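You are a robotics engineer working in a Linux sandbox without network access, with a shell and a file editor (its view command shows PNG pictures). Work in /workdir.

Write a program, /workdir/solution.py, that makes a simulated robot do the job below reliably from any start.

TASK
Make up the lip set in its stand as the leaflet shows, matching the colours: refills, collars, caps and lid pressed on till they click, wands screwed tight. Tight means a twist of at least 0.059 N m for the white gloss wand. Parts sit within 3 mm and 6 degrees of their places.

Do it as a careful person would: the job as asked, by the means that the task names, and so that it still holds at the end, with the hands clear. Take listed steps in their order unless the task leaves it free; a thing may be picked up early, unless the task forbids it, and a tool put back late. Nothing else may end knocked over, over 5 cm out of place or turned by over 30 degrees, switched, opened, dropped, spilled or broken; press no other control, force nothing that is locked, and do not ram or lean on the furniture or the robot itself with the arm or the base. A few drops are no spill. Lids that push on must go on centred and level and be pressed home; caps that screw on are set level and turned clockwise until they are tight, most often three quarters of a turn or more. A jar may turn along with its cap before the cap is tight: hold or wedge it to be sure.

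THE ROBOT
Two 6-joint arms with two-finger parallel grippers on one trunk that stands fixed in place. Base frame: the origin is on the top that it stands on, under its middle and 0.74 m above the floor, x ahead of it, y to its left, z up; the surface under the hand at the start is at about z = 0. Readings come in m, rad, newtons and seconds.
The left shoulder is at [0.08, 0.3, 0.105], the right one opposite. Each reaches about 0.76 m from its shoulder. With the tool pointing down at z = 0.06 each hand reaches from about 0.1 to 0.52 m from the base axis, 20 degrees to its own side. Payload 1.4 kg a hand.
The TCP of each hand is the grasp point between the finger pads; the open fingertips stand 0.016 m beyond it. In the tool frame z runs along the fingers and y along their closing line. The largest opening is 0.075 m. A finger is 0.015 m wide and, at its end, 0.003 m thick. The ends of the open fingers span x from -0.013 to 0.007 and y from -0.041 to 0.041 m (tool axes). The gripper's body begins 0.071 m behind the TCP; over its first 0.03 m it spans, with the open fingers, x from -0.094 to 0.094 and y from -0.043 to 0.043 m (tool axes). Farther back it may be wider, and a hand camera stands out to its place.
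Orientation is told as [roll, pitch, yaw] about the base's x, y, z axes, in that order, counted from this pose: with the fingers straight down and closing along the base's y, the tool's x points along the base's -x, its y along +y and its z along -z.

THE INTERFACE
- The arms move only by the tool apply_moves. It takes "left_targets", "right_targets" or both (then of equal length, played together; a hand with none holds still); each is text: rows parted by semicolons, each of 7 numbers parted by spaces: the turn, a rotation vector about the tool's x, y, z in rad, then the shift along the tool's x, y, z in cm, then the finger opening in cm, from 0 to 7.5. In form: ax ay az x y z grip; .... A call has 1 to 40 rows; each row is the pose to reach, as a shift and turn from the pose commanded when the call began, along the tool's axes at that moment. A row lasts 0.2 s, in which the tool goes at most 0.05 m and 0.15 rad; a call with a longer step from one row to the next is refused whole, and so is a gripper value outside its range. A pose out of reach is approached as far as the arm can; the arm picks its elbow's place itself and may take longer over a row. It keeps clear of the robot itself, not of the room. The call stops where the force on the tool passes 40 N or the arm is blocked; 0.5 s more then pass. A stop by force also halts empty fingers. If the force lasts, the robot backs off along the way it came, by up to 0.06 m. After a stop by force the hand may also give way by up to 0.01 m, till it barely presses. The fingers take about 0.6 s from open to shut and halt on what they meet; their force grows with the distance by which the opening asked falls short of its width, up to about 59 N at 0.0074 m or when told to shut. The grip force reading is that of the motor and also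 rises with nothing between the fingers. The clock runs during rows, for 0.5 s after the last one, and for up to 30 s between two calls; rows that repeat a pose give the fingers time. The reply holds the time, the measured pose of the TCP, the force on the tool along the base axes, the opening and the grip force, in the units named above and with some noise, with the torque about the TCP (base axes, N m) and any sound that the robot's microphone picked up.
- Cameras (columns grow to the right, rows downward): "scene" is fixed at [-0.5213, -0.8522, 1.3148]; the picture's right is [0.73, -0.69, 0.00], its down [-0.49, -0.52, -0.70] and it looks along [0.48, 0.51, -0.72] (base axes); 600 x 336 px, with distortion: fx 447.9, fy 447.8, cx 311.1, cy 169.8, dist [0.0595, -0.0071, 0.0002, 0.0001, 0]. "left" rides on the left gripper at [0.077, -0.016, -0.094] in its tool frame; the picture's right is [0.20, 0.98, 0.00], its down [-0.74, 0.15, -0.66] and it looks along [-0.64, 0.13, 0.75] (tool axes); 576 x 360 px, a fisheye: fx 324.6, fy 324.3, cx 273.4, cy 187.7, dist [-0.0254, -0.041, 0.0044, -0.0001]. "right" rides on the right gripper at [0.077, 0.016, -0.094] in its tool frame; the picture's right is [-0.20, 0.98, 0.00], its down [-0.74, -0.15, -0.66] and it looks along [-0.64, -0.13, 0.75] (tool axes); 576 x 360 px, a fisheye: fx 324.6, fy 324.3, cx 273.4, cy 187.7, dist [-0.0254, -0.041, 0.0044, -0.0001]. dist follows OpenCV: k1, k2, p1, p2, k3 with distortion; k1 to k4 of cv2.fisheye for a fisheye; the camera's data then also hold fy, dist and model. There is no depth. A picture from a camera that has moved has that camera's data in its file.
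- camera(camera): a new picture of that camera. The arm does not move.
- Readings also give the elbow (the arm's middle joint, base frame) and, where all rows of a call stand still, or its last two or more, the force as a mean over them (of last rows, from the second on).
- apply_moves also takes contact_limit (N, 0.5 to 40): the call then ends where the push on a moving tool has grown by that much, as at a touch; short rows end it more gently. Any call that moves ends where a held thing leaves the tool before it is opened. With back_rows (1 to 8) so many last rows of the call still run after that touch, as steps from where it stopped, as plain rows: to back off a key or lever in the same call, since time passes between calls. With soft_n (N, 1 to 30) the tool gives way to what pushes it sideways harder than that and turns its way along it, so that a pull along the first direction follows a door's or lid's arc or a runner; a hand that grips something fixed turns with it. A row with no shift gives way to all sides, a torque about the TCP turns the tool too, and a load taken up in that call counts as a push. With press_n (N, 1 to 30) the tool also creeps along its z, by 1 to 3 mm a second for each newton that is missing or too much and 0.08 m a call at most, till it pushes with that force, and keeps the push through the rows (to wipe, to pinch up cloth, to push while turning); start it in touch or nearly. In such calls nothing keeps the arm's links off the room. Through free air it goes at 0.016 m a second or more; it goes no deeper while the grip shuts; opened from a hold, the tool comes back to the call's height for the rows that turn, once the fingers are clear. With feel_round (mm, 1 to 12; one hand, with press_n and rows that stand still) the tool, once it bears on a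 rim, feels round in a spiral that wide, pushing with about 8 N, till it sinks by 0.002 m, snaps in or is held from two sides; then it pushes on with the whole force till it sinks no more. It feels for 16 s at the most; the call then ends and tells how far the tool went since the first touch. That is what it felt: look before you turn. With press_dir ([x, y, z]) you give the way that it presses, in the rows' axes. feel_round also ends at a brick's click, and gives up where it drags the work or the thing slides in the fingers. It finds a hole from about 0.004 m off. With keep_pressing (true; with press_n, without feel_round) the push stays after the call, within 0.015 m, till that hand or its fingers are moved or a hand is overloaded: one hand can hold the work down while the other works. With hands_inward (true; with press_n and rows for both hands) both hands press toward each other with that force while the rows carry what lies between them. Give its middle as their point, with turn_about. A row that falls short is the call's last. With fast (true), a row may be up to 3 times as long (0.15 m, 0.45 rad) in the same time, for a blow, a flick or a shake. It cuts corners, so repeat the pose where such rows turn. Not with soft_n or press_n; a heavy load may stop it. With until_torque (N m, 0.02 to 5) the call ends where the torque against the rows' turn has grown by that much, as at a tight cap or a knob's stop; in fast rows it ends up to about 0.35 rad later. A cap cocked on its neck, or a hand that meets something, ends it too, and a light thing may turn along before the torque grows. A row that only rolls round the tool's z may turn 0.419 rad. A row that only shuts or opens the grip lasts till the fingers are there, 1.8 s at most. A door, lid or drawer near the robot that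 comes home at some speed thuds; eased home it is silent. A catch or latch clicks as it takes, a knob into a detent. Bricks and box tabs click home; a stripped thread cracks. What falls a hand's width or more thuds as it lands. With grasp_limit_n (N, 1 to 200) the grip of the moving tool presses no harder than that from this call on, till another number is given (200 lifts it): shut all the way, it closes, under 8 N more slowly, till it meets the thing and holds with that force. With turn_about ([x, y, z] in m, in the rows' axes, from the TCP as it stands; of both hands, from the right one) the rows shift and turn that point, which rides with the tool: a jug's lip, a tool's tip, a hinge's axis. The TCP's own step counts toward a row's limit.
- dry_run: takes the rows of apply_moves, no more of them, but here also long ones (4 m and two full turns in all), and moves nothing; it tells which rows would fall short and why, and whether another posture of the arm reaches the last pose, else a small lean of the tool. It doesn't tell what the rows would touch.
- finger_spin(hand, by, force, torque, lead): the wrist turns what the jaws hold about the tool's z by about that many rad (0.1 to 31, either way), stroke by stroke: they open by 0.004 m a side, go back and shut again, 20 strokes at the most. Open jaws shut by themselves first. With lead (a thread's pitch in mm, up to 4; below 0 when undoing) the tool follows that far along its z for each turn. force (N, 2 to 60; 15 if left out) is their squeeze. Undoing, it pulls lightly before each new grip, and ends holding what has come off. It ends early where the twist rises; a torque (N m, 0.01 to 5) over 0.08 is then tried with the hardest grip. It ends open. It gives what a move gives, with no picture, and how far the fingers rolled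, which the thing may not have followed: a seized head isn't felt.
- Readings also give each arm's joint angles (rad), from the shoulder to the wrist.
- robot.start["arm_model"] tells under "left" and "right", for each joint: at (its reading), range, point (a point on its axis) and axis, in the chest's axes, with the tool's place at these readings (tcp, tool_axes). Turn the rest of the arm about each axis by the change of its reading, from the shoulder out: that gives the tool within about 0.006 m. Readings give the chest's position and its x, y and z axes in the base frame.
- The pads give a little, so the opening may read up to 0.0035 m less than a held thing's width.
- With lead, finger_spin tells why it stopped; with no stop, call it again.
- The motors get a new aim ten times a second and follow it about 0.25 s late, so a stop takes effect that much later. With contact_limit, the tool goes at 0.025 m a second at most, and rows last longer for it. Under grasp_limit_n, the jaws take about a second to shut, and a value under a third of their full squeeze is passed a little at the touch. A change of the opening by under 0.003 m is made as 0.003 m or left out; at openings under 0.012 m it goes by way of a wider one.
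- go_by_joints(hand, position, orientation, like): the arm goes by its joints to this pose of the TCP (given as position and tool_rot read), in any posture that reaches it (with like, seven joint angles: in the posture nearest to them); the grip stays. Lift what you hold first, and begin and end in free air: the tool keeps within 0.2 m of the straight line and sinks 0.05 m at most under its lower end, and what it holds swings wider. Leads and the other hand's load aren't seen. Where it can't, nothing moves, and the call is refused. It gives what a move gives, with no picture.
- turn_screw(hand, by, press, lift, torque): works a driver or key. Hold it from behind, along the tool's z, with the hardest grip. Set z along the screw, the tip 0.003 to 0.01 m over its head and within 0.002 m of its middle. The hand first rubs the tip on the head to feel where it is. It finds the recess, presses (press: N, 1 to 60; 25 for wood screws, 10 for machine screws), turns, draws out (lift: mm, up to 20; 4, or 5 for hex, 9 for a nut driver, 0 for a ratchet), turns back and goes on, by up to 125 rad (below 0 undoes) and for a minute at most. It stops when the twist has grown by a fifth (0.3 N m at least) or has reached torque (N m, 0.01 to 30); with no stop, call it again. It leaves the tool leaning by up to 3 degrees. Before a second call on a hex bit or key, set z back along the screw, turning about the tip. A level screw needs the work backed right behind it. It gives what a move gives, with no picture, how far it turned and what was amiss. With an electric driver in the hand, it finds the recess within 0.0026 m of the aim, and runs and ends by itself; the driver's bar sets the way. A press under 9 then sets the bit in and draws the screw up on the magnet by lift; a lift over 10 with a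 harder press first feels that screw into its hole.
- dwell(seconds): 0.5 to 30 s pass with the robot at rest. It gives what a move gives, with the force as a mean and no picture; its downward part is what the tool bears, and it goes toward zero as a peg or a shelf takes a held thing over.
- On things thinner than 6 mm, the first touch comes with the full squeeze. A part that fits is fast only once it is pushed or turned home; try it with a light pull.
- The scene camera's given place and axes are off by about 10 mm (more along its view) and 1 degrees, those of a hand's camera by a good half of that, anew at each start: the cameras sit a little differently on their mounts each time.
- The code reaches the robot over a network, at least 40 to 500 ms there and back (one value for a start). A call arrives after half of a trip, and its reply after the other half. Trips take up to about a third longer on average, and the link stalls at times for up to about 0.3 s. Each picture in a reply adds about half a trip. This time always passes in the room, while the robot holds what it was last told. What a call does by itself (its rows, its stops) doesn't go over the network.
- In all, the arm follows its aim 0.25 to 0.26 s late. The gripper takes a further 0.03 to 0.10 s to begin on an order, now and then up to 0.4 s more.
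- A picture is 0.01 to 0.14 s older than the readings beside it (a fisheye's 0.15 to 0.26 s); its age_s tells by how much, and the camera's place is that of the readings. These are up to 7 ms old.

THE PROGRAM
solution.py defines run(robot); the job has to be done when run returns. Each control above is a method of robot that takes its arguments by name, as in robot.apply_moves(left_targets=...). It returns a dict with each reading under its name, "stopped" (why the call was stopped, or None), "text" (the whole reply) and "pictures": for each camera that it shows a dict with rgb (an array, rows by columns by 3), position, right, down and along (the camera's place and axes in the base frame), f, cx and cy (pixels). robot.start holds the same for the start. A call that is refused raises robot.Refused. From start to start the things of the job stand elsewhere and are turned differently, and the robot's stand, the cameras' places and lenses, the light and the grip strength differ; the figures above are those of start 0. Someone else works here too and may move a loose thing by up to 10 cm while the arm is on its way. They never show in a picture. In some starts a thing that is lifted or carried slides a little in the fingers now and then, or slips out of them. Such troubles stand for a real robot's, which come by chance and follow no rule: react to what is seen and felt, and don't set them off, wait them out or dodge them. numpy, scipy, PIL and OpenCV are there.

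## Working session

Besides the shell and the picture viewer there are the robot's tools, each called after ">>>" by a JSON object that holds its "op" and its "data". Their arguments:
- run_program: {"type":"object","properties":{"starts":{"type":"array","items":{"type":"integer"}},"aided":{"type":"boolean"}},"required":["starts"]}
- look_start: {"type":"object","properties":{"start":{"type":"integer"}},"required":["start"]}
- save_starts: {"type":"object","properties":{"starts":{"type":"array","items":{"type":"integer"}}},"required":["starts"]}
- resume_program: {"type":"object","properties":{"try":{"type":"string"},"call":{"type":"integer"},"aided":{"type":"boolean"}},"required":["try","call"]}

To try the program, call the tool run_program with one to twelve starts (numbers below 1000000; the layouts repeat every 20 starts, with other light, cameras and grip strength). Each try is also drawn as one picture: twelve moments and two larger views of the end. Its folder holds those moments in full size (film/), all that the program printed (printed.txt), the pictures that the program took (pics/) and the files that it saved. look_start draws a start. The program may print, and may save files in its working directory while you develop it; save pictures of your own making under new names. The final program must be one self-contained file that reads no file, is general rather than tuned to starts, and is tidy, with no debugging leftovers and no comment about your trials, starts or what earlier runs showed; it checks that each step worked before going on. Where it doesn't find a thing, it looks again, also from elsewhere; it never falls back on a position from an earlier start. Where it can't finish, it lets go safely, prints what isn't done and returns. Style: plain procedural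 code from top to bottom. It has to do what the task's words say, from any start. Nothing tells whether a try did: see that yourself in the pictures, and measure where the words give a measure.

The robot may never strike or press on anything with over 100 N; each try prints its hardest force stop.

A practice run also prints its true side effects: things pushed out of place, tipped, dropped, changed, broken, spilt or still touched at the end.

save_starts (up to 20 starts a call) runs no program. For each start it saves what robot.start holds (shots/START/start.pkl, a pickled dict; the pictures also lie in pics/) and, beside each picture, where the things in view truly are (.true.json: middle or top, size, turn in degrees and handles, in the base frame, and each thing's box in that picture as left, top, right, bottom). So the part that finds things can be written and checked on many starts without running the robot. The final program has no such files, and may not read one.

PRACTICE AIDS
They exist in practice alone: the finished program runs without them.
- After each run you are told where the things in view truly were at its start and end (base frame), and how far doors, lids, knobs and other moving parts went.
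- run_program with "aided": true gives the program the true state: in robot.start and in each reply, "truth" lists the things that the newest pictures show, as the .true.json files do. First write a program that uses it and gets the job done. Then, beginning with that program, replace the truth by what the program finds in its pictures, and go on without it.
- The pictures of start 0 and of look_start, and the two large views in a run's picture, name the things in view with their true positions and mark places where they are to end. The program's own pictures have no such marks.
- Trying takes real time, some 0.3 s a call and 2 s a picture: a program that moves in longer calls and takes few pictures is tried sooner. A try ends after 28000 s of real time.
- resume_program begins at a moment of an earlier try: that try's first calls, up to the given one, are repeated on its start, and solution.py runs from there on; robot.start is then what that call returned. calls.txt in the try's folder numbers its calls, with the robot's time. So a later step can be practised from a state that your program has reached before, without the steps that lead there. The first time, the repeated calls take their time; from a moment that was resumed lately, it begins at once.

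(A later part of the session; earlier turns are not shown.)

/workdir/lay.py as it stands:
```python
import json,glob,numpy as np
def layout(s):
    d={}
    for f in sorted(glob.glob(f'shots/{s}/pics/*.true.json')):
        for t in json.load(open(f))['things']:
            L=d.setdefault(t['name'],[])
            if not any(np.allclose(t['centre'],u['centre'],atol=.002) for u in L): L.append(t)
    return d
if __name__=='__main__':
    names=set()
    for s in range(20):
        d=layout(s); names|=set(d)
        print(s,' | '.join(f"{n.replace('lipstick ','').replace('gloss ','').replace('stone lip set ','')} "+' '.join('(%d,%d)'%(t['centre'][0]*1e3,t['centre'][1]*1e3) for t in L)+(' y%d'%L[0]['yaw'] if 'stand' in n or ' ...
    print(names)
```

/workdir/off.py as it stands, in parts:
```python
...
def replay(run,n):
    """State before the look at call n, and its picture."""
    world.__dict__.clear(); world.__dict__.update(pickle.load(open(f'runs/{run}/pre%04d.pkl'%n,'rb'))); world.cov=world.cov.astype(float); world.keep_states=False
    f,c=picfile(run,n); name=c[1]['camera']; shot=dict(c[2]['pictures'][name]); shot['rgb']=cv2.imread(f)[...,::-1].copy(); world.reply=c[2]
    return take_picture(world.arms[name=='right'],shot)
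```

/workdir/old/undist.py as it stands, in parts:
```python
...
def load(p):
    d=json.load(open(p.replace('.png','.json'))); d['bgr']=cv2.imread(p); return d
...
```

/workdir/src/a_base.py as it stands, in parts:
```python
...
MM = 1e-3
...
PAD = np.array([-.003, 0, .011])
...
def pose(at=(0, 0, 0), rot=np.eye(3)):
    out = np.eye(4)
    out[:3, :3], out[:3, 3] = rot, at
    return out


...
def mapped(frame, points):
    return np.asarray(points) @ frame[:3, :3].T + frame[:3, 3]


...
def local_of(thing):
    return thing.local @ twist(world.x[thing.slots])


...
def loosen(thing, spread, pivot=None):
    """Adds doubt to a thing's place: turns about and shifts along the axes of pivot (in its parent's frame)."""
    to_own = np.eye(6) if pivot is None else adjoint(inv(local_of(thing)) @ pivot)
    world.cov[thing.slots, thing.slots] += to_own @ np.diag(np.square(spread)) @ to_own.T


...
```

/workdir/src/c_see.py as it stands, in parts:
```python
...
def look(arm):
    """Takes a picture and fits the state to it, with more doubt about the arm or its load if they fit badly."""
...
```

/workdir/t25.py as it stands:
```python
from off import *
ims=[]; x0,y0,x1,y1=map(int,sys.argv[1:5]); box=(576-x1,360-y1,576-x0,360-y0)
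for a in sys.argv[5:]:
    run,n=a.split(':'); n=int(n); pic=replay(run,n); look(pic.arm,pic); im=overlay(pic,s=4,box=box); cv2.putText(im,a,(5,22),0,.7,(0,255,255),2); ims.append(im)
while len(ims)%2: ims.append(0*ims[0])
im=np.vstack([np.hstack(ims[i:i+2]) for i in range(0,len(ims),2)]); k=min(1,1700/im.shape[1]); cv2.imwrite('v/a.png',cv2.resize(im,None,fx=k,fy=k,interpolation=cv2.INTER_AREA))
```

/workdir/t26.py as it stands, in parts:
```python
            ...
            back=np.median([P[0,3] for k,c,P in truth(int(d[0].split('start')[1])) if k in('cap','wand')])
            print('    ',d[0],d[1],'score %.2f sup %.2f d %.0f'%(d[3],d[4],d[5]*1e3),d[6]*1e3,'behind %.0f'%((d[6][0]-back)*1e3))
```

```bash
cd /workdir && cat t41.py; python t41.py 037_start95 224 236 right | cut -c1-220; python - <<'EOF'
import pickle
st,C=pickle.load(open('/workdir/runs/037_start95/calls.pkl','rb'))
for n in (226,227,228,234,235,364,365):
    print(n,C[n-1][1]); print(C[n-1][2]['text'][:700]); print()
EOF
```

```text
# per call: commanded aim (reconstructed), reading joints, reply text flags
import pickle,sys,numpy as np,re
exec(open('src/a_base.py').read())
np.set_printoptions(precision=3,suppress=True,linewidth=220)
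run,a,b,name=sys.argv[1],int(sys.argv[2]),int(sys.argv[3]),sys.argv[4]
st,C=pickle.load(open(f'runs/{run}/calls.pkl','rb'))
side=1 if name=='left' else -1
arm=Bag(shoulder=np.array([.06,.3*side,.105]))
def rd(r):
    roll,pitch,yaw=r[f'{name}_tool_rot']
    return pose(r[f'{name}_position'],about(2,yaw)@about(1,pitch)@about(0,roll)@DOWN)
cmd=rd(st)
for i,(n,k,r) in enumerate(C[:b],1):
    if n=='go_by_joints' and k['hand']==name:
        cmd=pose(k['position'],Rotation.from_euler('xyz',k['orientation']).as_matrix()@DOWN)
    if n=='apply_moves' and f'{name}_targets' in k:
        rows=np.array([[float(v) for v in x.split()] for x in k[f'{name}_targets'].split(';')])
        T=[cmd@twist(np.r_[x[:3],x[3:6]/100]) for x in rows]
        cmd=T[-1]
        if r['stopped'] or 'out of reach' in r['text']: cmd=rd(r)
        if i>=a:
            q=solve_joints(arm,rd(r)); J=np.array(r[f'{name}_joint angles'])
            Q=np.array([solve_joints(arm,t) for t in T])
            extra=[l for l in r['text'].split('\n') if not re.match(r'\s*(left_|right_|time_s|chest|truth)',l)]
            print(i,len(rows),'aim',Q[-1],'q',q,'d',((Q[-1]-q)*1e3).round().astype(int),'J',J, 'minq2',Q[:,2].min().round(3), '|'.join(extra)[:150])
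            if len(sys.argv)>5: print(Q)
224 2 aim [ 0.655  0.877 -0.352 -0.635  0.006  0.001] q [ 0.657  0.72  -0.456 -0.774  0.002  0.007] d [ -2 158 103 139   4  -6] J [ 0.656  0.719  0.     1.117  0.796  1.569 -0.007] minq2 -0.359 right joints allow a turn 
225 2 aim [ 0.654  0.863 -0.336 -0.655  0.012  0.002] q [ 0.656  0.712 -0.443 -0.786  0.004  0.008] d [ -2 152 107 131   8  -5] J [ 0.656  0.712  0.     1.127  0.784  1.567 -0.007] minq2 -0.344 right joints allow a turn 
226 2 aim [ 0.655  0.897 -0.326 -0.625  0.005  0.002] q [ 0.657  0.717 -0.443 -0.783 -0.     0.007] d [ -3 180 117 158   6  -5] J [ 0.656  0.717  0.     1.129  0.785  1.569 -0.007] minq2 -0.331 right joints allow a turn 
227 2 aim [ 0.653  0.896 -0.316 -0.638  0.016  0.004] q [ 0.655  0.7   -0.451 -0.8    0.008  0.004] d [ -2 195 135 161   8   0] J [ 0.654  0.7    0.     1.121  0.771  1.562 -0.005] minq2 -0.321 right joints allow a turn 
228 2 aim [ 0.657  0.915 -0.395 -0.524 -0.005  0.012] q [ 0.657  0.702 -0.471 -0.755  0.004  0.007] d [  0 213  76 231  -9   5] J [ 0.658  0.702  0.     1.1    0.815  1.567 -0.007] minq2 -0.395 right joints allow a turn 
229 2 aim [ 0.653  0.934 -0.391 -0.522  0.006  0.004] q [ 0.656  0.725 -0.511 -0.723  0.005  0.006] d [ -3 209 120 201   1  -2] J [ 0.656  0.724  0.     1.061  0.846  1.566 -0.007] minq2 -0.393 right joints allow a turn 
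230 2 aim [ 0.655  0.896 -0.344 -0.542  0.001  0.007] q [ 0.659  0.721 -0.501 -0.739  0.002  0.007] d [ -3 175 157 197  -2  -1] J [ 0.658  0.719  0.     1.075  0.829  1.567 -0.007] minq2 -0.367 right joints allow a turn 
231 2 aim [ 0.651  0.926 -0.33  -0.518  0.011  0.002] q [ 0.655  0.722 -0.497 -0.742  0.006  0.007] d [ -4 204 167 224   5  -5] J [ 0.654  0.721  0.     1.075  0.829  1.566 -0.007] minq2 -0.337 right joints allow a turn 
232 2 aim [ 0.658  0.923 -0.325 -0.523 -0.004  0.006] q [ 0.658  0.722 -0.496 -0.742  0.002  0.006] d [  0 202 171 219  -5  -1] J [ 0.658  0.721  0.     1.075  0.829  1.569 -0.007] minq2 -0.327 right joints allow a turn 
233 2 aim [ 0.653  0.944 -0.312 -0.5    0.011  0.005] q [ 0.657  0.724 -0.499 -0.735  0.004  0.007] d [ -4 221 187 236   7  -2] J [ 0.656  0.723  0.     1.072  0.834  1.567 -0.007] minq2 -0.319 right joints allow a turn 
234 12 aim [ 0.656  0.73  -0.507 -0.735  0.005  0.007] q [ 0.657  0.461 -0.406 -0.989  0.008  0.001] d [  -1  269 -101  254   -3    6] J [ 0.656  0.461  0.     1.164  0.583  1.562 -0.002] minq2 -0.507 right joints allow 
235 20 aim [ 0.216 -0.622  0.608 -0.499 -0.029 -0.044] q [ 0.04  -0.954  0.98  -0.936  0.244 -0.065] d [ 176  332 -372  438 -273   22] J [ 0.04  -0.953  0.     2.552  0.634  1.326  0.065] minq2 -0.444 right joints allow 
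226 {'right_targets': '0.00333 0.03709 0.00020 0.87436 -0.04486 0.69439 0.00000;0.00668 0.07418 0.00028 1.75860 -0.08993 1.35474 0.00000'}
time_s: 426.7
left_position: [0.2588, 0.4423, 0.1951]
left_tool_rot: [0.009, -0.141, 0.618]
left_ft_force: [-0.2, -0.5, 0.7]
left_moment: [0.01, 0.01, 0.0]
left_finger_gap: 0.0324
left_grip_force: 0.1
left_joint angles: [-0.616, -0.031, 0.0, 1.56, 1.471, 1.58, 0.002]
left_elbow: [0.0699, 0.3069, 0.369]
right_position: [0.4752, 0.0201, 0.0642]
right_tool_rot: [-0.004, -0.509, 0.665]
right_ft_force: [-2.4, -2.8, 28.0]
right_moment: [0.14, -0.28, 0.03]
right_finger_gap: 0.0168
right_grip_force: 27.3
right_joint angles: [0.656, 0.717, 0.0, 1.129, 0.785, 1.569, -0.007]
right_elbow: [0.2129, -0.1819, 0.3041]
right joints allow a turn about the tool's z of: [2.094, -2.094]
chest position: [0.0002, 

227 {'right_targets': '-0.00503 -0.00239 -0.00004 -0.00438 0.03797 0.09755 0.00000;-0.01006 -0.00479 -0.00010 -0.00844 0.07592 0.19441 0.00000'}
time_s: 428.4
left_position: [0.2588, 0.4423, 0.1951]
left_tool_rot: [0.009, -0.141, 0.618]
left_ft_force: [-0.7, 0.4, -0.6]
left_moment: [0.01, -0.01, -0.01]
left_finger_gap: 0.0324
left_grip_force: 0.1
left_joint angles: [-0.616, -0.031, 0.0, 1.56, 1.471, 1.58, 0.002]
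left_elbow: [0.0699, 0.3069, 0.369]
right_position: [0.48, 0.024, 0.0766]
right_tool_rot: [0.005, -0.55, 0.66]
right_ft_force: [1.2, 1.2, 4.9]
right_moment: [-0.07, 0.01, -0.04]
right_finger_gap: 0.0168
right_grip_force: 27.1
right_joint angles: [0.654, 0.7, 0.0, 1.121, 0.771, 1.562, -0.005]
right_elbow: [0.2109, -0.1839, 0.307]
right joints allow a turn about the tool's z of: [2.094, -2.094]
chest position: [0.0002, -0.0001,

228 {'right_targets': '0.00999 0.02731 -0.00555 0.22452 -0.09362 -0.62083 0.00000;0.01991 0.05464 -0.01138 0.46778 -0.18785 -1.26818 0.00000'}
time_s: 429.5
left_position: [0.2588, 0.4423, 0.1951]
left_tool_rot: [0.009, -0.141, 0.618]
left_ft_force: [-0.2, -0.2, 0.0]
left_moment: [0.07, 0.0, -0.01]
left_finger_gap: 0.0324
left_grip_force: 0.0
left_joint angles: [-0.616, -0.031, 0.0, 1.559, 1.471, 1.58, 0.002]
left_elbow: [0.0699, 0.3069, 0.369]
right_position: [0.4754, 0.021, 0.0792]
right_tool_rot: [0.0, -0.525, 0.665]
right_ft_force: [-7.0, -5.0, -3.2]
right_moment: [0.12, -0.11, -0.02]
right_finger_gap: 0.0168
right_grip_force: 27.3
right_joint angles: [0.658, 0.702, 0.0, 1.1, 0.815, 1.567, -0.007]
right_elbow: [0.2109, -0.1839, 0.307]
right joints allow a turn about the tool's z of: [2.094, -2.094]
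chest position: [0.0002, -0.0

234 {'right_targets': '0.00078 -0.05363 -0.00092 -1.17343 0.00458 -0.97154 0.00000;0.00156 -0.10727 -0.00182 -2.32130 0.01062 -2.01342 0.00000;0.00233 -0.16091 -0.00269 -3.43976 0.01811 -3.12494 0.00000;0.00310 -0.21454 -0.00353 -4.52498 0.02705 -4.30518 0.00000;0.00385 -0.26818 -0.00436 -5.57316 0.03743 -5.55304 0.00000;0.00460 -0.32181 -0.00515 -6.58055 0.04923 -6.86720 0.00000;0.00535 -0.37545 -0.00592 -7.54344 0.06243 -8.24613 0.00000;0.00608 -0.42909 -0.00666 -8.45819 0.07700 -9.68813 0.00000;0.00680 -0.48273 -0.00738 -9.32123 0.09290 -11.19127 0.00000;0.00751 -0.53636 -0.00807 -10.12908 0.11010 -12.75345 0.00000;0.00821 -0.59000 -0.00873 -10.87836 0.12855 -14.37236 0.00000;0.00890 -0.64364 -0.00936 -11.56579 0.14820 -16.04552 0.00000'}
time_s: 438.4
left_position: [0.2589, 0.4423, 0.1951]
left_tool_rot: [0.009, -0.141, 0.618]
left_ft_force: [-0.7, -1.0, -0.5]
left_moment: [0.0, 0.0, 0.01]
left_finger_gap: 0.0324
left_grip_force: 0.1
left_joint angles: [-0.616, -0.031, 0.0, 1.559, 1.471, 1.58, 0.002]
left_elbow: [0.0699, 0.3069, 0.369]
right_position: [0.4967, 0.0382, 0.2097]
right_tool_rot: [0.007, -0.934, 0.658]
right_ft_force: [6.0, 4.0, 3.6]
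right_moment: [0.02, 0.15, 0.0]
right_finger_gap: 0.0168
right_grip_force: 26.5
right_joint angles: [0.656, 0.461, 0.0, 1.164, 0.583, 1.562, -0.002]
right_elbow: [0.1691, -0.2158, 0.3409]
right joints allow a turn about the tool's z of: [2.094, -2.094]
chest position: [0.0002, -0.00

235 {'right_targets': '0.00946 -0.10076 0.01084 -1.88261 -0.64146 -2.72479 0.00000;0.01971 -0.20150 0.02133 -3.53923 -1.28141 -5.61443 0.00000;0.03072 -0.30222 0.03143 -4.95493 -1.91044 -8.64878 0.00000;0.04243 -0.40292 0.04106 -6.11688 -2.51910 -11.80613 0.00000;0.06415 -0.33905 0.07041 -2.57417 -4.12033 -12.65786 0.00000;0.08918 -0.30612 0.10043 0.26707 -5.59470 -13.69725 0.00000;0.10937 -0.27406 0.14535 3.12374 -6.75508 -14.75084 0.00000;0.13081 -0.24124 0.17581 6.00584 -7.76157 -15.82446 0.00000;0.15085 -0.20864 0.21003 8.89186 -8.53482 -16.90539 0.00000;0.17005 -0.17596 0.24334 11.77515 -9.09591 -17.98964 0.00000;0.18821 -0.14333 0.27729 14.64397 -9.43987 -19.07041 0.00000;0.20532 -0.11077 0.31184 17.48791 -9.56907 -20.14171 0.00000;0.22140 -0.07832 0.34697 20.29674 -9.48659 -21.19769 0.00000;0.23645 -0.04598 0.38266 23.06041 -9.19621 -22.23267 0.00000;0.25048 -0.01379 0.41889 25.76912 -8.70252 -23.24117 0.00000;0.26352 0.01823 0.45561 28.41344 -8.01107 -24.21797 0.00000;0.26352 0.01823 0.45561 28.41344 -8.01107 -24.21797 0.00000;0.26352 0.01823 0.45561 28.41344 -8.01107 -24.21797 0.00000;0.26352 0.01823 0.45561 28.41344 -8.01107 -24.21797 0.00000;0.24957 -0.00072 0.43396 27.40526 -8.07623 -24.22902 0.00000'}
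time_s: 443.3
left_position: [0.2589, 0.4423, 0.1951]
left_tool_rot: [0.009, -0.141, 0.618]
left_ft_force: [-0.6, -0.5, -0.6]
left_moment: [0.01, -0.01, 0.0]
left_finger_gap: 0.0324
left_grip_force: 0.0
left_joint angles: [-0.616, -0.031, 0.0, 1.559, 1.471, 1.58, 0.002]
left_elbow: [0.0699, 0.3069, 0.369]
right_position: [0.2677, -0.2487, 0.1327]
right_tool_rot: [0.323, -0.892, -0.061]
right_ft_force: [0.1, 1.5, -2.0]
right_moment: [0.03, 0.0, -0.03]
right_finger_gap: 0.0168
right_grip_force: 26.8
right_joint angles: [0.04, -0.953, 0.0, 2.552, 0.634, 1.326, 0.065]
right_elbow: [-0.1351, -0.308, 0.258]
right joints allow a turn about the tool's z of: [2.269, 0.0]
chest position: [0.0002, -0.0

364 {'right_targets': '-0.00141 0.02896 0.00224 0.74203 -0.00634 0.44882 0.00000;-0.00280 0.05791 0.00451 1.48820 -0.01123 0.87557 0.00000'}
time_s: 697.4
left_position: [0.2588, 0.4425, 0.1951]
left_tool_rot: [0.009, -0.141, 0.618]
left_ft_force: [1.0, 0.0, -0.2]
left_moment: [0.0, 0.03, -0.03]
left_finger_gap: 0.0324
left_grip_force: 0.0
left_joint angles: [-0.616, -0.03, 0.0, 1.559, 1.471, 1.58, 0.002]
left_elbow: [0.0699, 0.3069, 0.369]
right_position: [0.4787, 0.0248, 0.0753]
right_tool_rot: [-0.012, -0.588, 0.688]
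right_ft_force: [-3.5, -1.9, 2.5]
right_moment: [-0.03, 0.04, -0.02]
right_finger_gap: 0.0168
right_grip_force: 28.4
right_joint angles: [0.66, 0.658, 0.0, 1.208, 0.688, 1.567, -0.023]
right_elbow: [0.2031, -0.1891, 0.3138]
right joints allow a turn about the tool's z of: [2.094, -2.094]
chest position: [0.0002, -

365 {'right_targets': '-0.00006 0.10324 -0.00011 2.91062 0.02585 1.31144 0.00000;-0.00015 0.20648 -0.00046 5.82858 0.05246 2.34610 0.00000;-0.00028 0.30972 -0.00106 8.72704 0.07918 3.10937 0.00000;-0.00047 0.41296 -0.00190 11.58005 0.10537 3.60931 0.00000;-0.00073 0.51619 -0.00297 14.36283 0.13041 3.85650 0.00000;-0.00106 0.61943 -0.00429 17.05199 0.15372 3.86390 0.00000'}
time_s: 699.7
left_position: [0.2588, 0.4425, 0.1951]
left_tool_rot: [0.009, -0.141, 0.618]
left_ft_force: [-0.6, -0.4, -0.3]
left_moment: [-0.01, -0.01, -0.01]
left_finger_gap: 0.0324
left_grip_force: 0.0
left_joint angles: [-0.616, -0.03, 0.0, 1.559, 1.471, 1.58, 0.002]
left_elbow: [0.0699, 0.3069, 0.369]
right_position: [0.4786, 0.0244, 0.0752]
right_tool_rot: [-0.012, -0.567, 0.688]
right_ft_force: [-0.7, -0.8, 3.9]
right_moment: [0.01, -0.01, 0.01]
right_finger_gap: 0.0168
right_grip_force: 28.7
right_joint angles: [0.661, 0.677, 0.0, 1.171, 0.726, 1.569, -0.023]
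right_elbow: [0.2059, -0.1861, 0.311]
right joints allow a turn about the tool's z of: [2.094, -2.094]
chest position: [0.000
```

```bash
cd /workdir && python - <<'EOF'
import pickle,re
st,C=pickle.load(open('/workdir/runs/037_start95/calls.pkl','rb'))
for n in (226,227,228,229,234,235,363,364,365,366):
    r=C[n-1][2]
    print(n,r['time_s'],[l for l in r['text'].split('\n') if not re.match(r'\s*(left_|right_|time_s|chest|truth)',l)], [k for k in r if not re.match('left|right|chest',k)])
EOF
cat t43.py; python t43.py 037 | tail -40
```

```text
226 426.7 ["right joints allow a turn about the tool's z of: [2.094, -2.094]"] ['stopped', 'text', 'time_s', 'truth', 'pictures']
227 428.4 ["right joints allow a turn about the tool's z of: [2.094, -2.094]"] ['stopped', 'text', 'time_s', 'truth', 'pictures']
228 429.5 ["right joints allow a turn about the tool's z of: [2.094, -2.094]"] ['stopped', 'text', 'time_s', 'truth', 'pictures']
229 430.7 ["right joints allow a turn about the tool's z of: [2.094, -2.094]"] ['stopped', 'text', 'time_s', 'truth', 'pictures']
234 438.4 ["right joints allow a turn about the tool's z of: [2.094, -2.094]"] ['stopped', 'text', 'time_s', 'truth', 'pictures']
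235 443.3 ["right joints allow a turn about the tool's z of: [2.269, 0.0]"] ['stopped', 'text', 'time_s', 'truth', 'pictures']
363 696.1 ["right joints allow a turn about the tool's z of: [2.094, -2.094]"] ['stopped', 'text', 'time_s', 'truth', 'pictures']
364 697.4 ["right joints allow a turn about the tool's z of: [2.094, -2.094]", 'stops so far: 1', 'stopped in row 2 (right hand): the arm was blocked (hand on something outside); the commanded pose is now the measured one'] ['stopped', 'text', 'time_s', 'stops so far', 'stopped in row 2 (right hand)', 'truth', 'pictures']
365 699.7 ["right joints allow a turn about the tool's z of: [2.094, -2.094]", 'stops so far: 2', 'stopped in row 6 (right hand): the arm was blocked (hand on something outside); the commanded pose is now the measured one'] ['stopped', 'text', 'time_s', 'stops so far', 'stopped in row 6 (right hand)', 'truth', 'pictures']
366 701.9 ["right joints allow a turn about the tool's z of: [2.094, -2.094]", 'stops so far: 3', 'stopped in row 6 (right hand): the arm was blocked (hand on something outside); the commanded pose is now the measured one'] ['stopped', 'text', 'time_s', 'stops so far', 'stopped in row 6 (right hand)', 'truth', 'pictures']
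# presses: aim-q at last unstopped call & at blocked stops
import pickle,sys,glob,numpy as np,re
exec(open('src/a_base.py').read())
np.set_printoptions(precision=3,suppress=True,linewidth=220)
out=[]
for d in sorted(sum([glob.glob('runs/%s_*'%k) for k in sys.argv[1:]],[])):
    try: st,C=pickle.load(open(d+'/calls.pkl','rb')); L=open(d+'/log.txt').read().split('\n')
    except: continue
    info={}; kind=None
    for l in L:
        if 'ENTERED' in l: kind=l.split()[-2]
        m=re.search(r'^\[(\d+).* sink F ([\d.]+) short (\S+)',l)
        if m: info[int(m.group(1))]=(kind,float(m.group(2)),float(m.group(3)),'SNAP' in l)
    cmd={}
    for name,side in (('left',1),('right',-1)):
        arm=Bag(shoulder=np.array([.06,.3*side,.105]))
        def rd(r):
            roll,pitch,yaw=r[f'{name}_tool_rot']
            return pose(r[f'{name}_position'],about(2,yaw)@about(1,pitch)@about(0,roll)@DOWN)
        cmd=rd(st); prev=st
        for i,(n,k,r) in enumerate(C,1):
            if n=='go_by_joints' and k['hand']==name:
                cmd=pose(k['position'],Rotation.from_euler('xyz',k['orientation']).as_matrix()@DOWN)
            if n=='apply_moves' and f'{name}_targets' in k:
                x=np.array([float(v) for v in k[f'{name}_targets'].split(';')[-1].split()])
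                cmd=T=cmd@twist(np.r_[x[:3],x[3:6]/100])
                if r['stopped'] or 'out of reach' in r['text']: cmd=rd(r)
                if i in info and info[i][0] in('collar','cap','refill','lid') and (r['stopped'] or info[i][3]):
                    q=solve_joints(arm,rd(prev)); Q=solve_joints(arm,T)
                    out.append((info[i][0],d[5:],i,info[i][1],info[i][3],bool(r['stopped']),(Q-q),norm(T[:3,3]-rd(prev)[:3,3]),prev[f'{name}_ft_force'][2],tilt_of(rd(prev)) if 0 else np.arctan2(-rd(prev)[2,0],-rd(prev)[2,2]),np.hypot(*(rd(prev)[:2,3]-arm.shoulder[:2]))))
            if 'left_position' in r: prev=r
pickle.dump(out,open('press.pkl','wb'))
for kind in ('collar','refill','cap','lid'):
    o=[x for x in out if x[0]==kind]
    print(kind,len(o),'snap F',np.percentile([x[3] for x in o if x[4]],[0,10,50,90,100]),'prev read',np.percentile([x[8] for x in o if x[4]],[0,10,50,90,100]))
print('stopped:')
for x in out:
    if x[5]: print(x[:5],x[6],'dist %.3f read %.1f tilt %.2f out %.3f'%x[7:])
print('largest unstopped')
for key in (lambda x:-abs(x[6][1]),lambda x:-abs(x[6][3]),lambda x:-x[7]):
    for x in sorted([x for x in out if not x[5]],key=key)[:5]: print(x[:5],x[6],'dist %.3f read %.1f tilt %.2f out %.3f'%x[7:])
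    print()
collar 34 snap F [12. 15. 15. 21. 21.] prev read [17.1  17.69 19.15 23.21 25.6 ]
refill 27 snap F [ 9.  9. 12. 12. 15.] prev read [11.   11.98 13.3  14.64 15.5 ]
cap 27 snap F [1.5 4.8 6.  9.  9. ] prev read [-4.    7.02  9.7  11.14 12.3 ]
lid 9 snap F [6. 6. 9. 9. 9.] prev read [ 8.8   9.28 10.6  11.72 12.2 ]
stopped:
('collar', '037_start95', 364, 27.0, False) [-0.003  0.189  0.141  0.184  0.004 -0.012] dist 0.168 read 29.6 tilt 0.55 out 0.524
('collar', '037_start95', 365, 30.0, False) [ 0.     0.224  0.066  0.33  -0.014  0.001] dist 0.175 read 2.5 tilt 0.59 out 0.530
('collar', '037_start95', 366, 33.0, False) [ 0.001  0.216  0.164  0.263 -0.015 -0.002] dist 0.197 read 3.9 tilt 0.57 out 0.530
('collar', '037_start95', 367, 36.0, False) [ 0.001  0.249  0.128  0.345 -0.012 -0.007] dist 0.207 read 3.3 tilt 0.57 out 0.529
largest unstopped
('collar', '037_start115', 232, 21.0, True) [-0.002  0.161  0.107  0.13   0.011 -0.011] dist 0.133 read 23.2 tilt 0.51 out 0.528
('collar', '037_start115', 272, 21.0, True) [-0.002  0.131  0.11   0.072  0.01  -0.002] dist 0.106 read 25.6 tilt 0.40 out 0.489
('collar', '037_start98', 243, 21.0, True) [-0.     0.121  0.087 -0.001 -0.019 -0.004] dist 0.073 read 23.1 tilt 0.27 out 0.399
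('collar', '037_start96', 270, 18.0, True) [ 0.003  0.119  0.077 -0.02  -0.003  0.001] dist 0.071 read 18.8 tilt 0.20 out 0.440
('collar', '037_start115', 313, 15.0, True) [ 0.001  0.11   0.069  0.025  0.015 -0.005] dist 0.072 read 17.7 tilt 0.31 out 0.457

('collar', '037_start115', 232, 21.0, True) [-0.002  0.161  0.107  0.13   0.011 -0.011] dist 0.133 read 23.2 tilt 0.51 out 0.528
('collar', '037_start115', 272, 21.0, True) [-0.002  0.131  0.11   0.072  0.01  -0.002] dist 0.106 read 25.6 tilt 0.40 out 0.489
('refill', '037_start94', 717, 12.0, True) [ 0.002  0.092  0.067  0.068 -0.006  0.007] dist 0.079 read 12.8 tilt 0.51 out 0.542
('collar', '037_start94', 236, 18.0, True) [-0.002  0.072  0.081 -0.064 -0.009  0.003] dist 0.039 read 23.3 tilt 0.18 out 0.275
('refill', '037_start80', 741, 12.0, True) [-0.004  0.071  0.058 -0.063  0.012  0.003] dist 0.043 read 14.2 tilt 0.11 out 0.419

('collar', '037_start115', 232, 21.0, True) [-0.002  0.161  0.107  0.13   0.011 -0.011] dist 0.133 read 23.2 tilt 0.51 out 0.528
('collar', '037_start115', 272, 21.0, True) [-0.002  0.131  0.11   0.072  0.01  -0.002] dist 0.106 read 25.6 tilt 0.40 out 0.489
('refill', '037_start94', 717, 12.0, True) [ 0.002  0.092  0.067  0.068 -0.006  0.007] dist 0.079 read 12.8 tilt 0.51 out 0.542
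('refill', '037_start92', 793, 12.0, True) [-0.001  0.103  0.063  0.049  0.005  0.004] dist 0.076 read 13.3 tilt 0.43 out 0.507
('collar', '037_start98', 243, 21.0, True) [-0.     0.121  0.087 -0.001 -0.019 -0.004] dist 0.073 read 23.1 tilt 0.27 out 0.399
```

```bash
cd /workdir && python t43.py 031 032 033 034 035 036 037 >/dev/null; python - <<'EOF'
import pickle,numpy as np,collections
o=pickle.load(open('/workdir/press.pkl','rb'))
D=collections.defaultdict(list)
for x in o:
    if x[0]=='collar': D[x[1]].append('%s%.0f/%.0f(t%.0f o%.2f)'%('' if x[4] else 'X',x[3],x[8],x[9]*57.3,x[10]))
for k,v in D.items(): print(k,int(k.split('start')[1])%20,' '.join(v))
EOF
python t25.py 140 30 440 300 037_start95:211 037_start95:347 037_start115:219 037_start95:194; grep -n "ENTERED gold collar" -B2 -A14 runs/037_start115/log.txt | head -40 | cut -c1-170
```

```text
031_start70 10 18/20(t5 o0.40) 18/21(t17 o0.36) 15/19(t7 o0.33)
031_start71 11 15/19(t13 o0.42) 15/18(t9 o0.39) 18/21(t7 o0.36)
031_start72 12 15/18(t5 o0.38) 18/19(t6 o0.36) 18/21(t10 o0.35)
031_start73 13 18/18(t5 o0.39) 15/21(t5 o0.34) 15/19(t8 o0.34)
031_start74 14 12/21(t13 o0.18) 15/20(t13 o0.23) 18/21(t14 o0.28)
031_start75 15 18/20(t32 o0.53) 18/20(t24 o0.49) 18/20(t18 o0.46)
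031_start76 16 15/18(t12 o0.32) 18/23(t29 o0.35) 18/19(t13 o0.44)
031_start78 18 18/22(t15 o0.30) 15/20(t15 o0.35) 21/24(t16 o0.40)
032_start15 15 24/27(t32 o0.52) 18/19(t23 o0.49) 18/20(t14 o0.46)
032_start35 15 X27/25(t28 o0.52) X27/26(t30 o0.53) X24/23(t31 o0.53) X27/27(t27 o0.53) X27/25(t30 o0.53) X27/25(t29 o0.53) 27/27(t28 o0.53) 24/26(t24 o0.49) 15/18(t17 o0.46)
032_start43 3 15/19(t5 o0.40) 18/22(t11 o0.42) 15/18(t14 o0.44)
032_start55 15 18/20(t31 o0.53) 18/21(t22 o0.49) 21/20(t17 o0.46)
032_start74 14 15/19(t12 o0.18) 18/22(t10 o0.23) 18/20(t11 o0.27)
032_start75 15 18/20(t30 o0.53) 18/22(t24 o0.49) 15/17(t18 o0.46)
037_start115 15 21/23(t29 o0.53) 21/26(t23 o0.49) 15/18(t18 o0.46)
037_start80 0 15/18(t14 o0.38) 18/22(t10 o0.38) 18/20(t14 o0.39)
037_start81 1 18/20(t8 o0.31) 15/19(t9 o0.34) 15/18(t9 o0.37)
037_start91 11 15/17(t12 o0.42) 18/19(t10 o0.39) 15/21(t10 o0.36)
037_start92 12 15/18(t11 o0.38) 15/19(t9 o0.36) 18/18(t10 o0.35)
037_start93 13 12/17(t10 o0.39) 15/18(t7 o0.34) 15/19(t8 o0.33)
037_start94 14 15/19(t11 o0.18) 15/20(t13 o0.23) 18/23(t10 o0.28)
037_start95 15 X27/30(t31 o0.52) X30/2(t34 o0.53) X33/4(t32 o0.53) X36/3(t33 o0.53)
037_start96 16 15/18(t12 o0.32) 18/19(t21 o0.35) 18/19(t11 o0.44)
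037_start97 17 15/20(t12 o0.29) 15/18(t12 o0.35) 18/19(t12 o0.40)
037_start98 18 21/25(t14 o0.30) 18/21(t16 o0.35) 21/23(t15 o0.40)
158-[220 398s]       look right share 0.79  missing [] held 0.76 cpu 0.20
159-[220 398s]    seen [ -3.6   23.73  -1.89  -1.13   0.17 -11.53] 0.76 0.62 ERR [-0.57 -0.04  0.47] tilt 2
160:[220 398s] ENTERED gold collar 0
161-[221 400s]    sink F 1.50 short 2.49 off [-1.72  6.26  0.07  0.46 -0.62] F [9.8, 7.4, 5.1] None  
162-[222 401s]    sink F 1.50 short 2.37 off [ -2.39 -10.02   0.65   1.3    0.25] F [8.1, 5.7, 5.6] None  
163-[223 402s]    sink F 3.00 short 1.24 off [-3.26 -8.03  0.12  1.03 -0.09] F [3.4, 2.8, 10.0] None  
164-[224 403s]    sink F 3.00 short 1.11 off [-3.27 -6.05  0.12  0.93 -0.03] F [1.8, 2.1, 7.4] None  
165-[225 404s]    sink F 6.00 short 0.51 off [-3.31 -6.06  0.11  0.88 -0.77] F [3.5, 3.3, 11.2] None  
166-[226 405s]    sink F 9.00 short -0.03 off [ -4.88 -14.27  -0.88   0.37  -0.52] F [1.7, 1.1, 13.6] None  
167-[227 406s]    sink F 12.00 short -0.69 off [-4.99 -3.37 -0.91 -0.18 -0.72] F [-7.0, -5.0, 10.7] None  
168-[228 407s]    sink F 15.00 short -2.79 off [-5.04 -3.41  1.09 -0.32 -0.59] F [0.5, 0.3, 20.3] None  
169-[229 408s]    sink F 15.00 short -3.63 off [-4.94 -7.48 -0.89  0.21 -0.84] F [-3.9, -2.8, 19.0] None  
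170-[230 409s]    sink F 18.00 short -6.36 off [-5.08  1.54  1.08 -1.73 -0.57] F [-2.8, -2.1, 21.4] None  
171-[231 410s]    sink F 18.00 short -6.86 off [-5.08  1.53  1.08 -1.79 -0.65] F [-0.8, -0.6, 23.2] None  
172-[232 412s]    sink F 21.00 short -10.74 off [-5.2  12.55  1.05 -3.37 -0.71] F [0.2, 0.5, 26.5] None SNAP 
173-[233 414s]    eased -1.43 [-3.2, -2.6, 0.6]
174-[237 418s]       look right share 0.82  missing [] held  cpu 0.20
--
192-[260 460s]       look right share 0.69  missing [] held 0.59 cpu 0.25
193-[260 460s]    seen [-1.44  9.8  -1.57 -0.71 -0.22 -7.99] 0.59 0.65 ERR [ -8.64 -49.89  11.  ] tilt 0
194:[260 460s] ENTERED gold collar 0
195-[261 461s]    sink F 1.50 short 2.19 off [-1.39 16.71 -0.03 -0.85 -0.4 ] F [9.3, 4.8, 2.0] None  
196-[262 462s]    sink F 1.50 short 1.76 off [-1.24 -3.52  2.09  0.04  0.25] F [9.4, 5.7, 4.9] None  
197-[263 463s]    sink F 3.00 short 1.07 off [-2.96 -4.56 -0.76  0.31 -0.33] F [-0.2, -0.7, 5.3] None  
198-[264 464s]    sink F 6.00 short -0.16 off [-2.99 -8.59  1.26  1.1  -0.33] F [2.9, 2.3, 12.4] None  
199-[265 466s]    sink F 6.00 short -0.43 off [ -2.95 -10.61   1.27   1.39  -0.13] F [1.4, 0.7, 12.6] None  
200-[266 466s]    sink F 9.00 short -1.18 off [-2.92 -7.61 -0.75  1.12 -0.48] F [0.3, 0.8, 14.6] None  
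201-[267 468s]    sink F 12.00 short -1.64 off [-2.08 -9.63  1.7   0.96 -0.57] F [1.5, 1.4, 18.1] None  
202-[268 469s]    sink F 15.00 short -2.58 off [-3.89 -7.64  2.83  0.63  0.23] F [0.6, 0.4, 19.8] None  
203-[269 470s]    sink F 18.00 short -4.93 off [-2.83 -4.65 -2.75 -0.13 -0.54] F [-2.1, -1.9, 22.2] None  
204-[270 471s]    sink F 18.00 short -5.27 off [-2.95 -2.64  1.24 -0.32 -0.03] F [-2.9, -1.9, 21.8] None  
205-[271 473s]    sink F 21.00 short -9.01 off [-2.92  5.38 -0.79 -1.55 -0.29] F [0.5, 0.1, 25.6] None  
206-[272 474s]    sink F 21.00 short -7.30 off [-2.01  0.31 -0.34 -2.11 -0.69] F [-0.1, -0.3, 26.1] None SNAP 
207-[273 476s]    eased -1.28 [-2.8, -1.9, 0.2]
208-[277 480s]       look right share 0.81  missing [] held  cpu 0.19
--
226-[305 530s]       look right share 0.65  missing [] held 0.55 cpu 0.19
227-[305 530s]    seen [ 0.32  3.58 -0.51  0.03  0.12 -8.37] 0.55 0.61 ERR [ -19.92 -100.76   10.63] tilt 0
228:[305 530s] ENTERED gold collar 0
229-[306 531s]    sink F 1.50 short 3.74 off [ 0.22 15.56 -0.01 -3.17 -0.34] F [7.5, 4.5, 2.1] None  Traceback (most recent call last):
  File "/workdir/t25.py", line 4, in <module>
    run,n=a.split(':'); n=int(n); pic=replay(run,n); look(pic.arm,pic); im=overlay(pic,s=4,box=box); cv2.putText(im,a,(5,22),0,.7,(0,255,255),2); ims.append(im)
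                                      ~~~~~~^^^^^^^
  File "/workdir/off.py", line 62, in replay
    world.__dict__.clear(); world.__dict__.update(pickle.load(open(f'runs/{run}/pre%04d.pkl'%n,'rb'))); world.cov=world.cov.astype(float); world.keep_states=False
                                                              ~~~~^^^^^^^^^^^^^^^^^^^^^^^^^^^^^^^^^^
FileNotFoundError: [Errno 2] No such file or directory: 'runs/037_start115/pre0219.pkl'
```

```bash
cd /workdir && ls runs/037_start95/pre0[23]* | xargs -n1 basename | tr '\n' ' '; cat > t54.py <<'EOF'
from off import *
for a in sys.argv[1:]:
    run,n=a.split(':'); n=int(n); pic=replay(run,n); arm=pic.arm; h=arm.held
    loosen(h,[.004,.03,.004,.001,.0001,.002],pose(PAD)); look(arm,pic)
    L=local_of(h); tips=mapped(inv(L),np.array([[4,0,16.2],[-9.4,0,15]])*MM)*1e3
    print(a,'tips in collar frame',tips[0],tips[1],'pitch',np.degrees(np.arctan2(-L[0,2],-L[2,2])).round(1),'sup %.2f'%h.support,'gap',arm.gap)
EOF
python t54.py 037_start95:201 037_start95:211 037_start95:340 037_start95:347 037_start95:372 037_start95:378 037_start115:220 037_start115:260 2>&1 | tail; python t25.py 200 60 400 220 037_start95:340 037_start95:347 037_start95:372 037_start95:378 037_start115:220 037_start115:260
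```

```text
pre0201.pkl pre0206.pkl pre0211.pkl pre0236.pkl pre0238.pkl pre0252.pkl pre0254.pkl pre0268.pkl pre0270.pkl pre0284.pkl pre0286.pkl pre0303.pkl pre0305.pkl pre0307.pkl pre0309.pkl pre0311.pkl pre0313.pkl pre0315.pkl pre0326.pkl pre0328.pkl pre0331.pkl pre0333.pkl pre0338.pkl pre0340.pkl pre0342.pkl pre0347.pkl pre0372.pkl pre0374.pkl pre0376.pkl pre0378.pkl pre0380.pkl pre0386.pkl pre0388.pkl pre0390.pkl pre0392.pkl pre0398.pkl 037_start95:201 tips in collar frame [-3.99  0.09  2.09] [ 6.78  0.08 10.15] pitch 31.7 sup 0.74 gap 0.0168
037_start95:211 tips in collar frame [-4.02  0.04  1.47] [6.76 0.04 9.52] pitch 31.6 sup 0.74 gap 0.0168
037_start95:340 tips in collar frame [-3.34  0.02  1.98] [ 7.31  0.06 10.21] pitch 32.6 sup 0.67 gap 0.0166
037_start95:347 tips in collar frame [-3.65 -0.08  1.81] [7.25 0.   9.69] pitch 30.7 sup 0.65 gap 0.0166
037_start95:372 tips in collar frame [-2.36 -0.14 -1.27] [ 7.91 -0.09  7.42] pitch 35.1 sup 0.76 gap 0.0168
037_start95:378 tips in collar frame [-2.19 -0.13 -0.9 ] [ 7.63 -0.08  8.29] pitch 38.0 sup 0.73 gap 0.0168
037_start115:220 tips in collar frame [-1.45  0.05  1.93] [ 9.18  0.04 10.17] pitch 32.7 sup 0.82 gap 0.0167
037_start115:260 tips in collar frame [-3.7   0.26  1.13] [7.88 0.23 7.97] pitch 25.5 sup 0.57 gap 0.0169
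```

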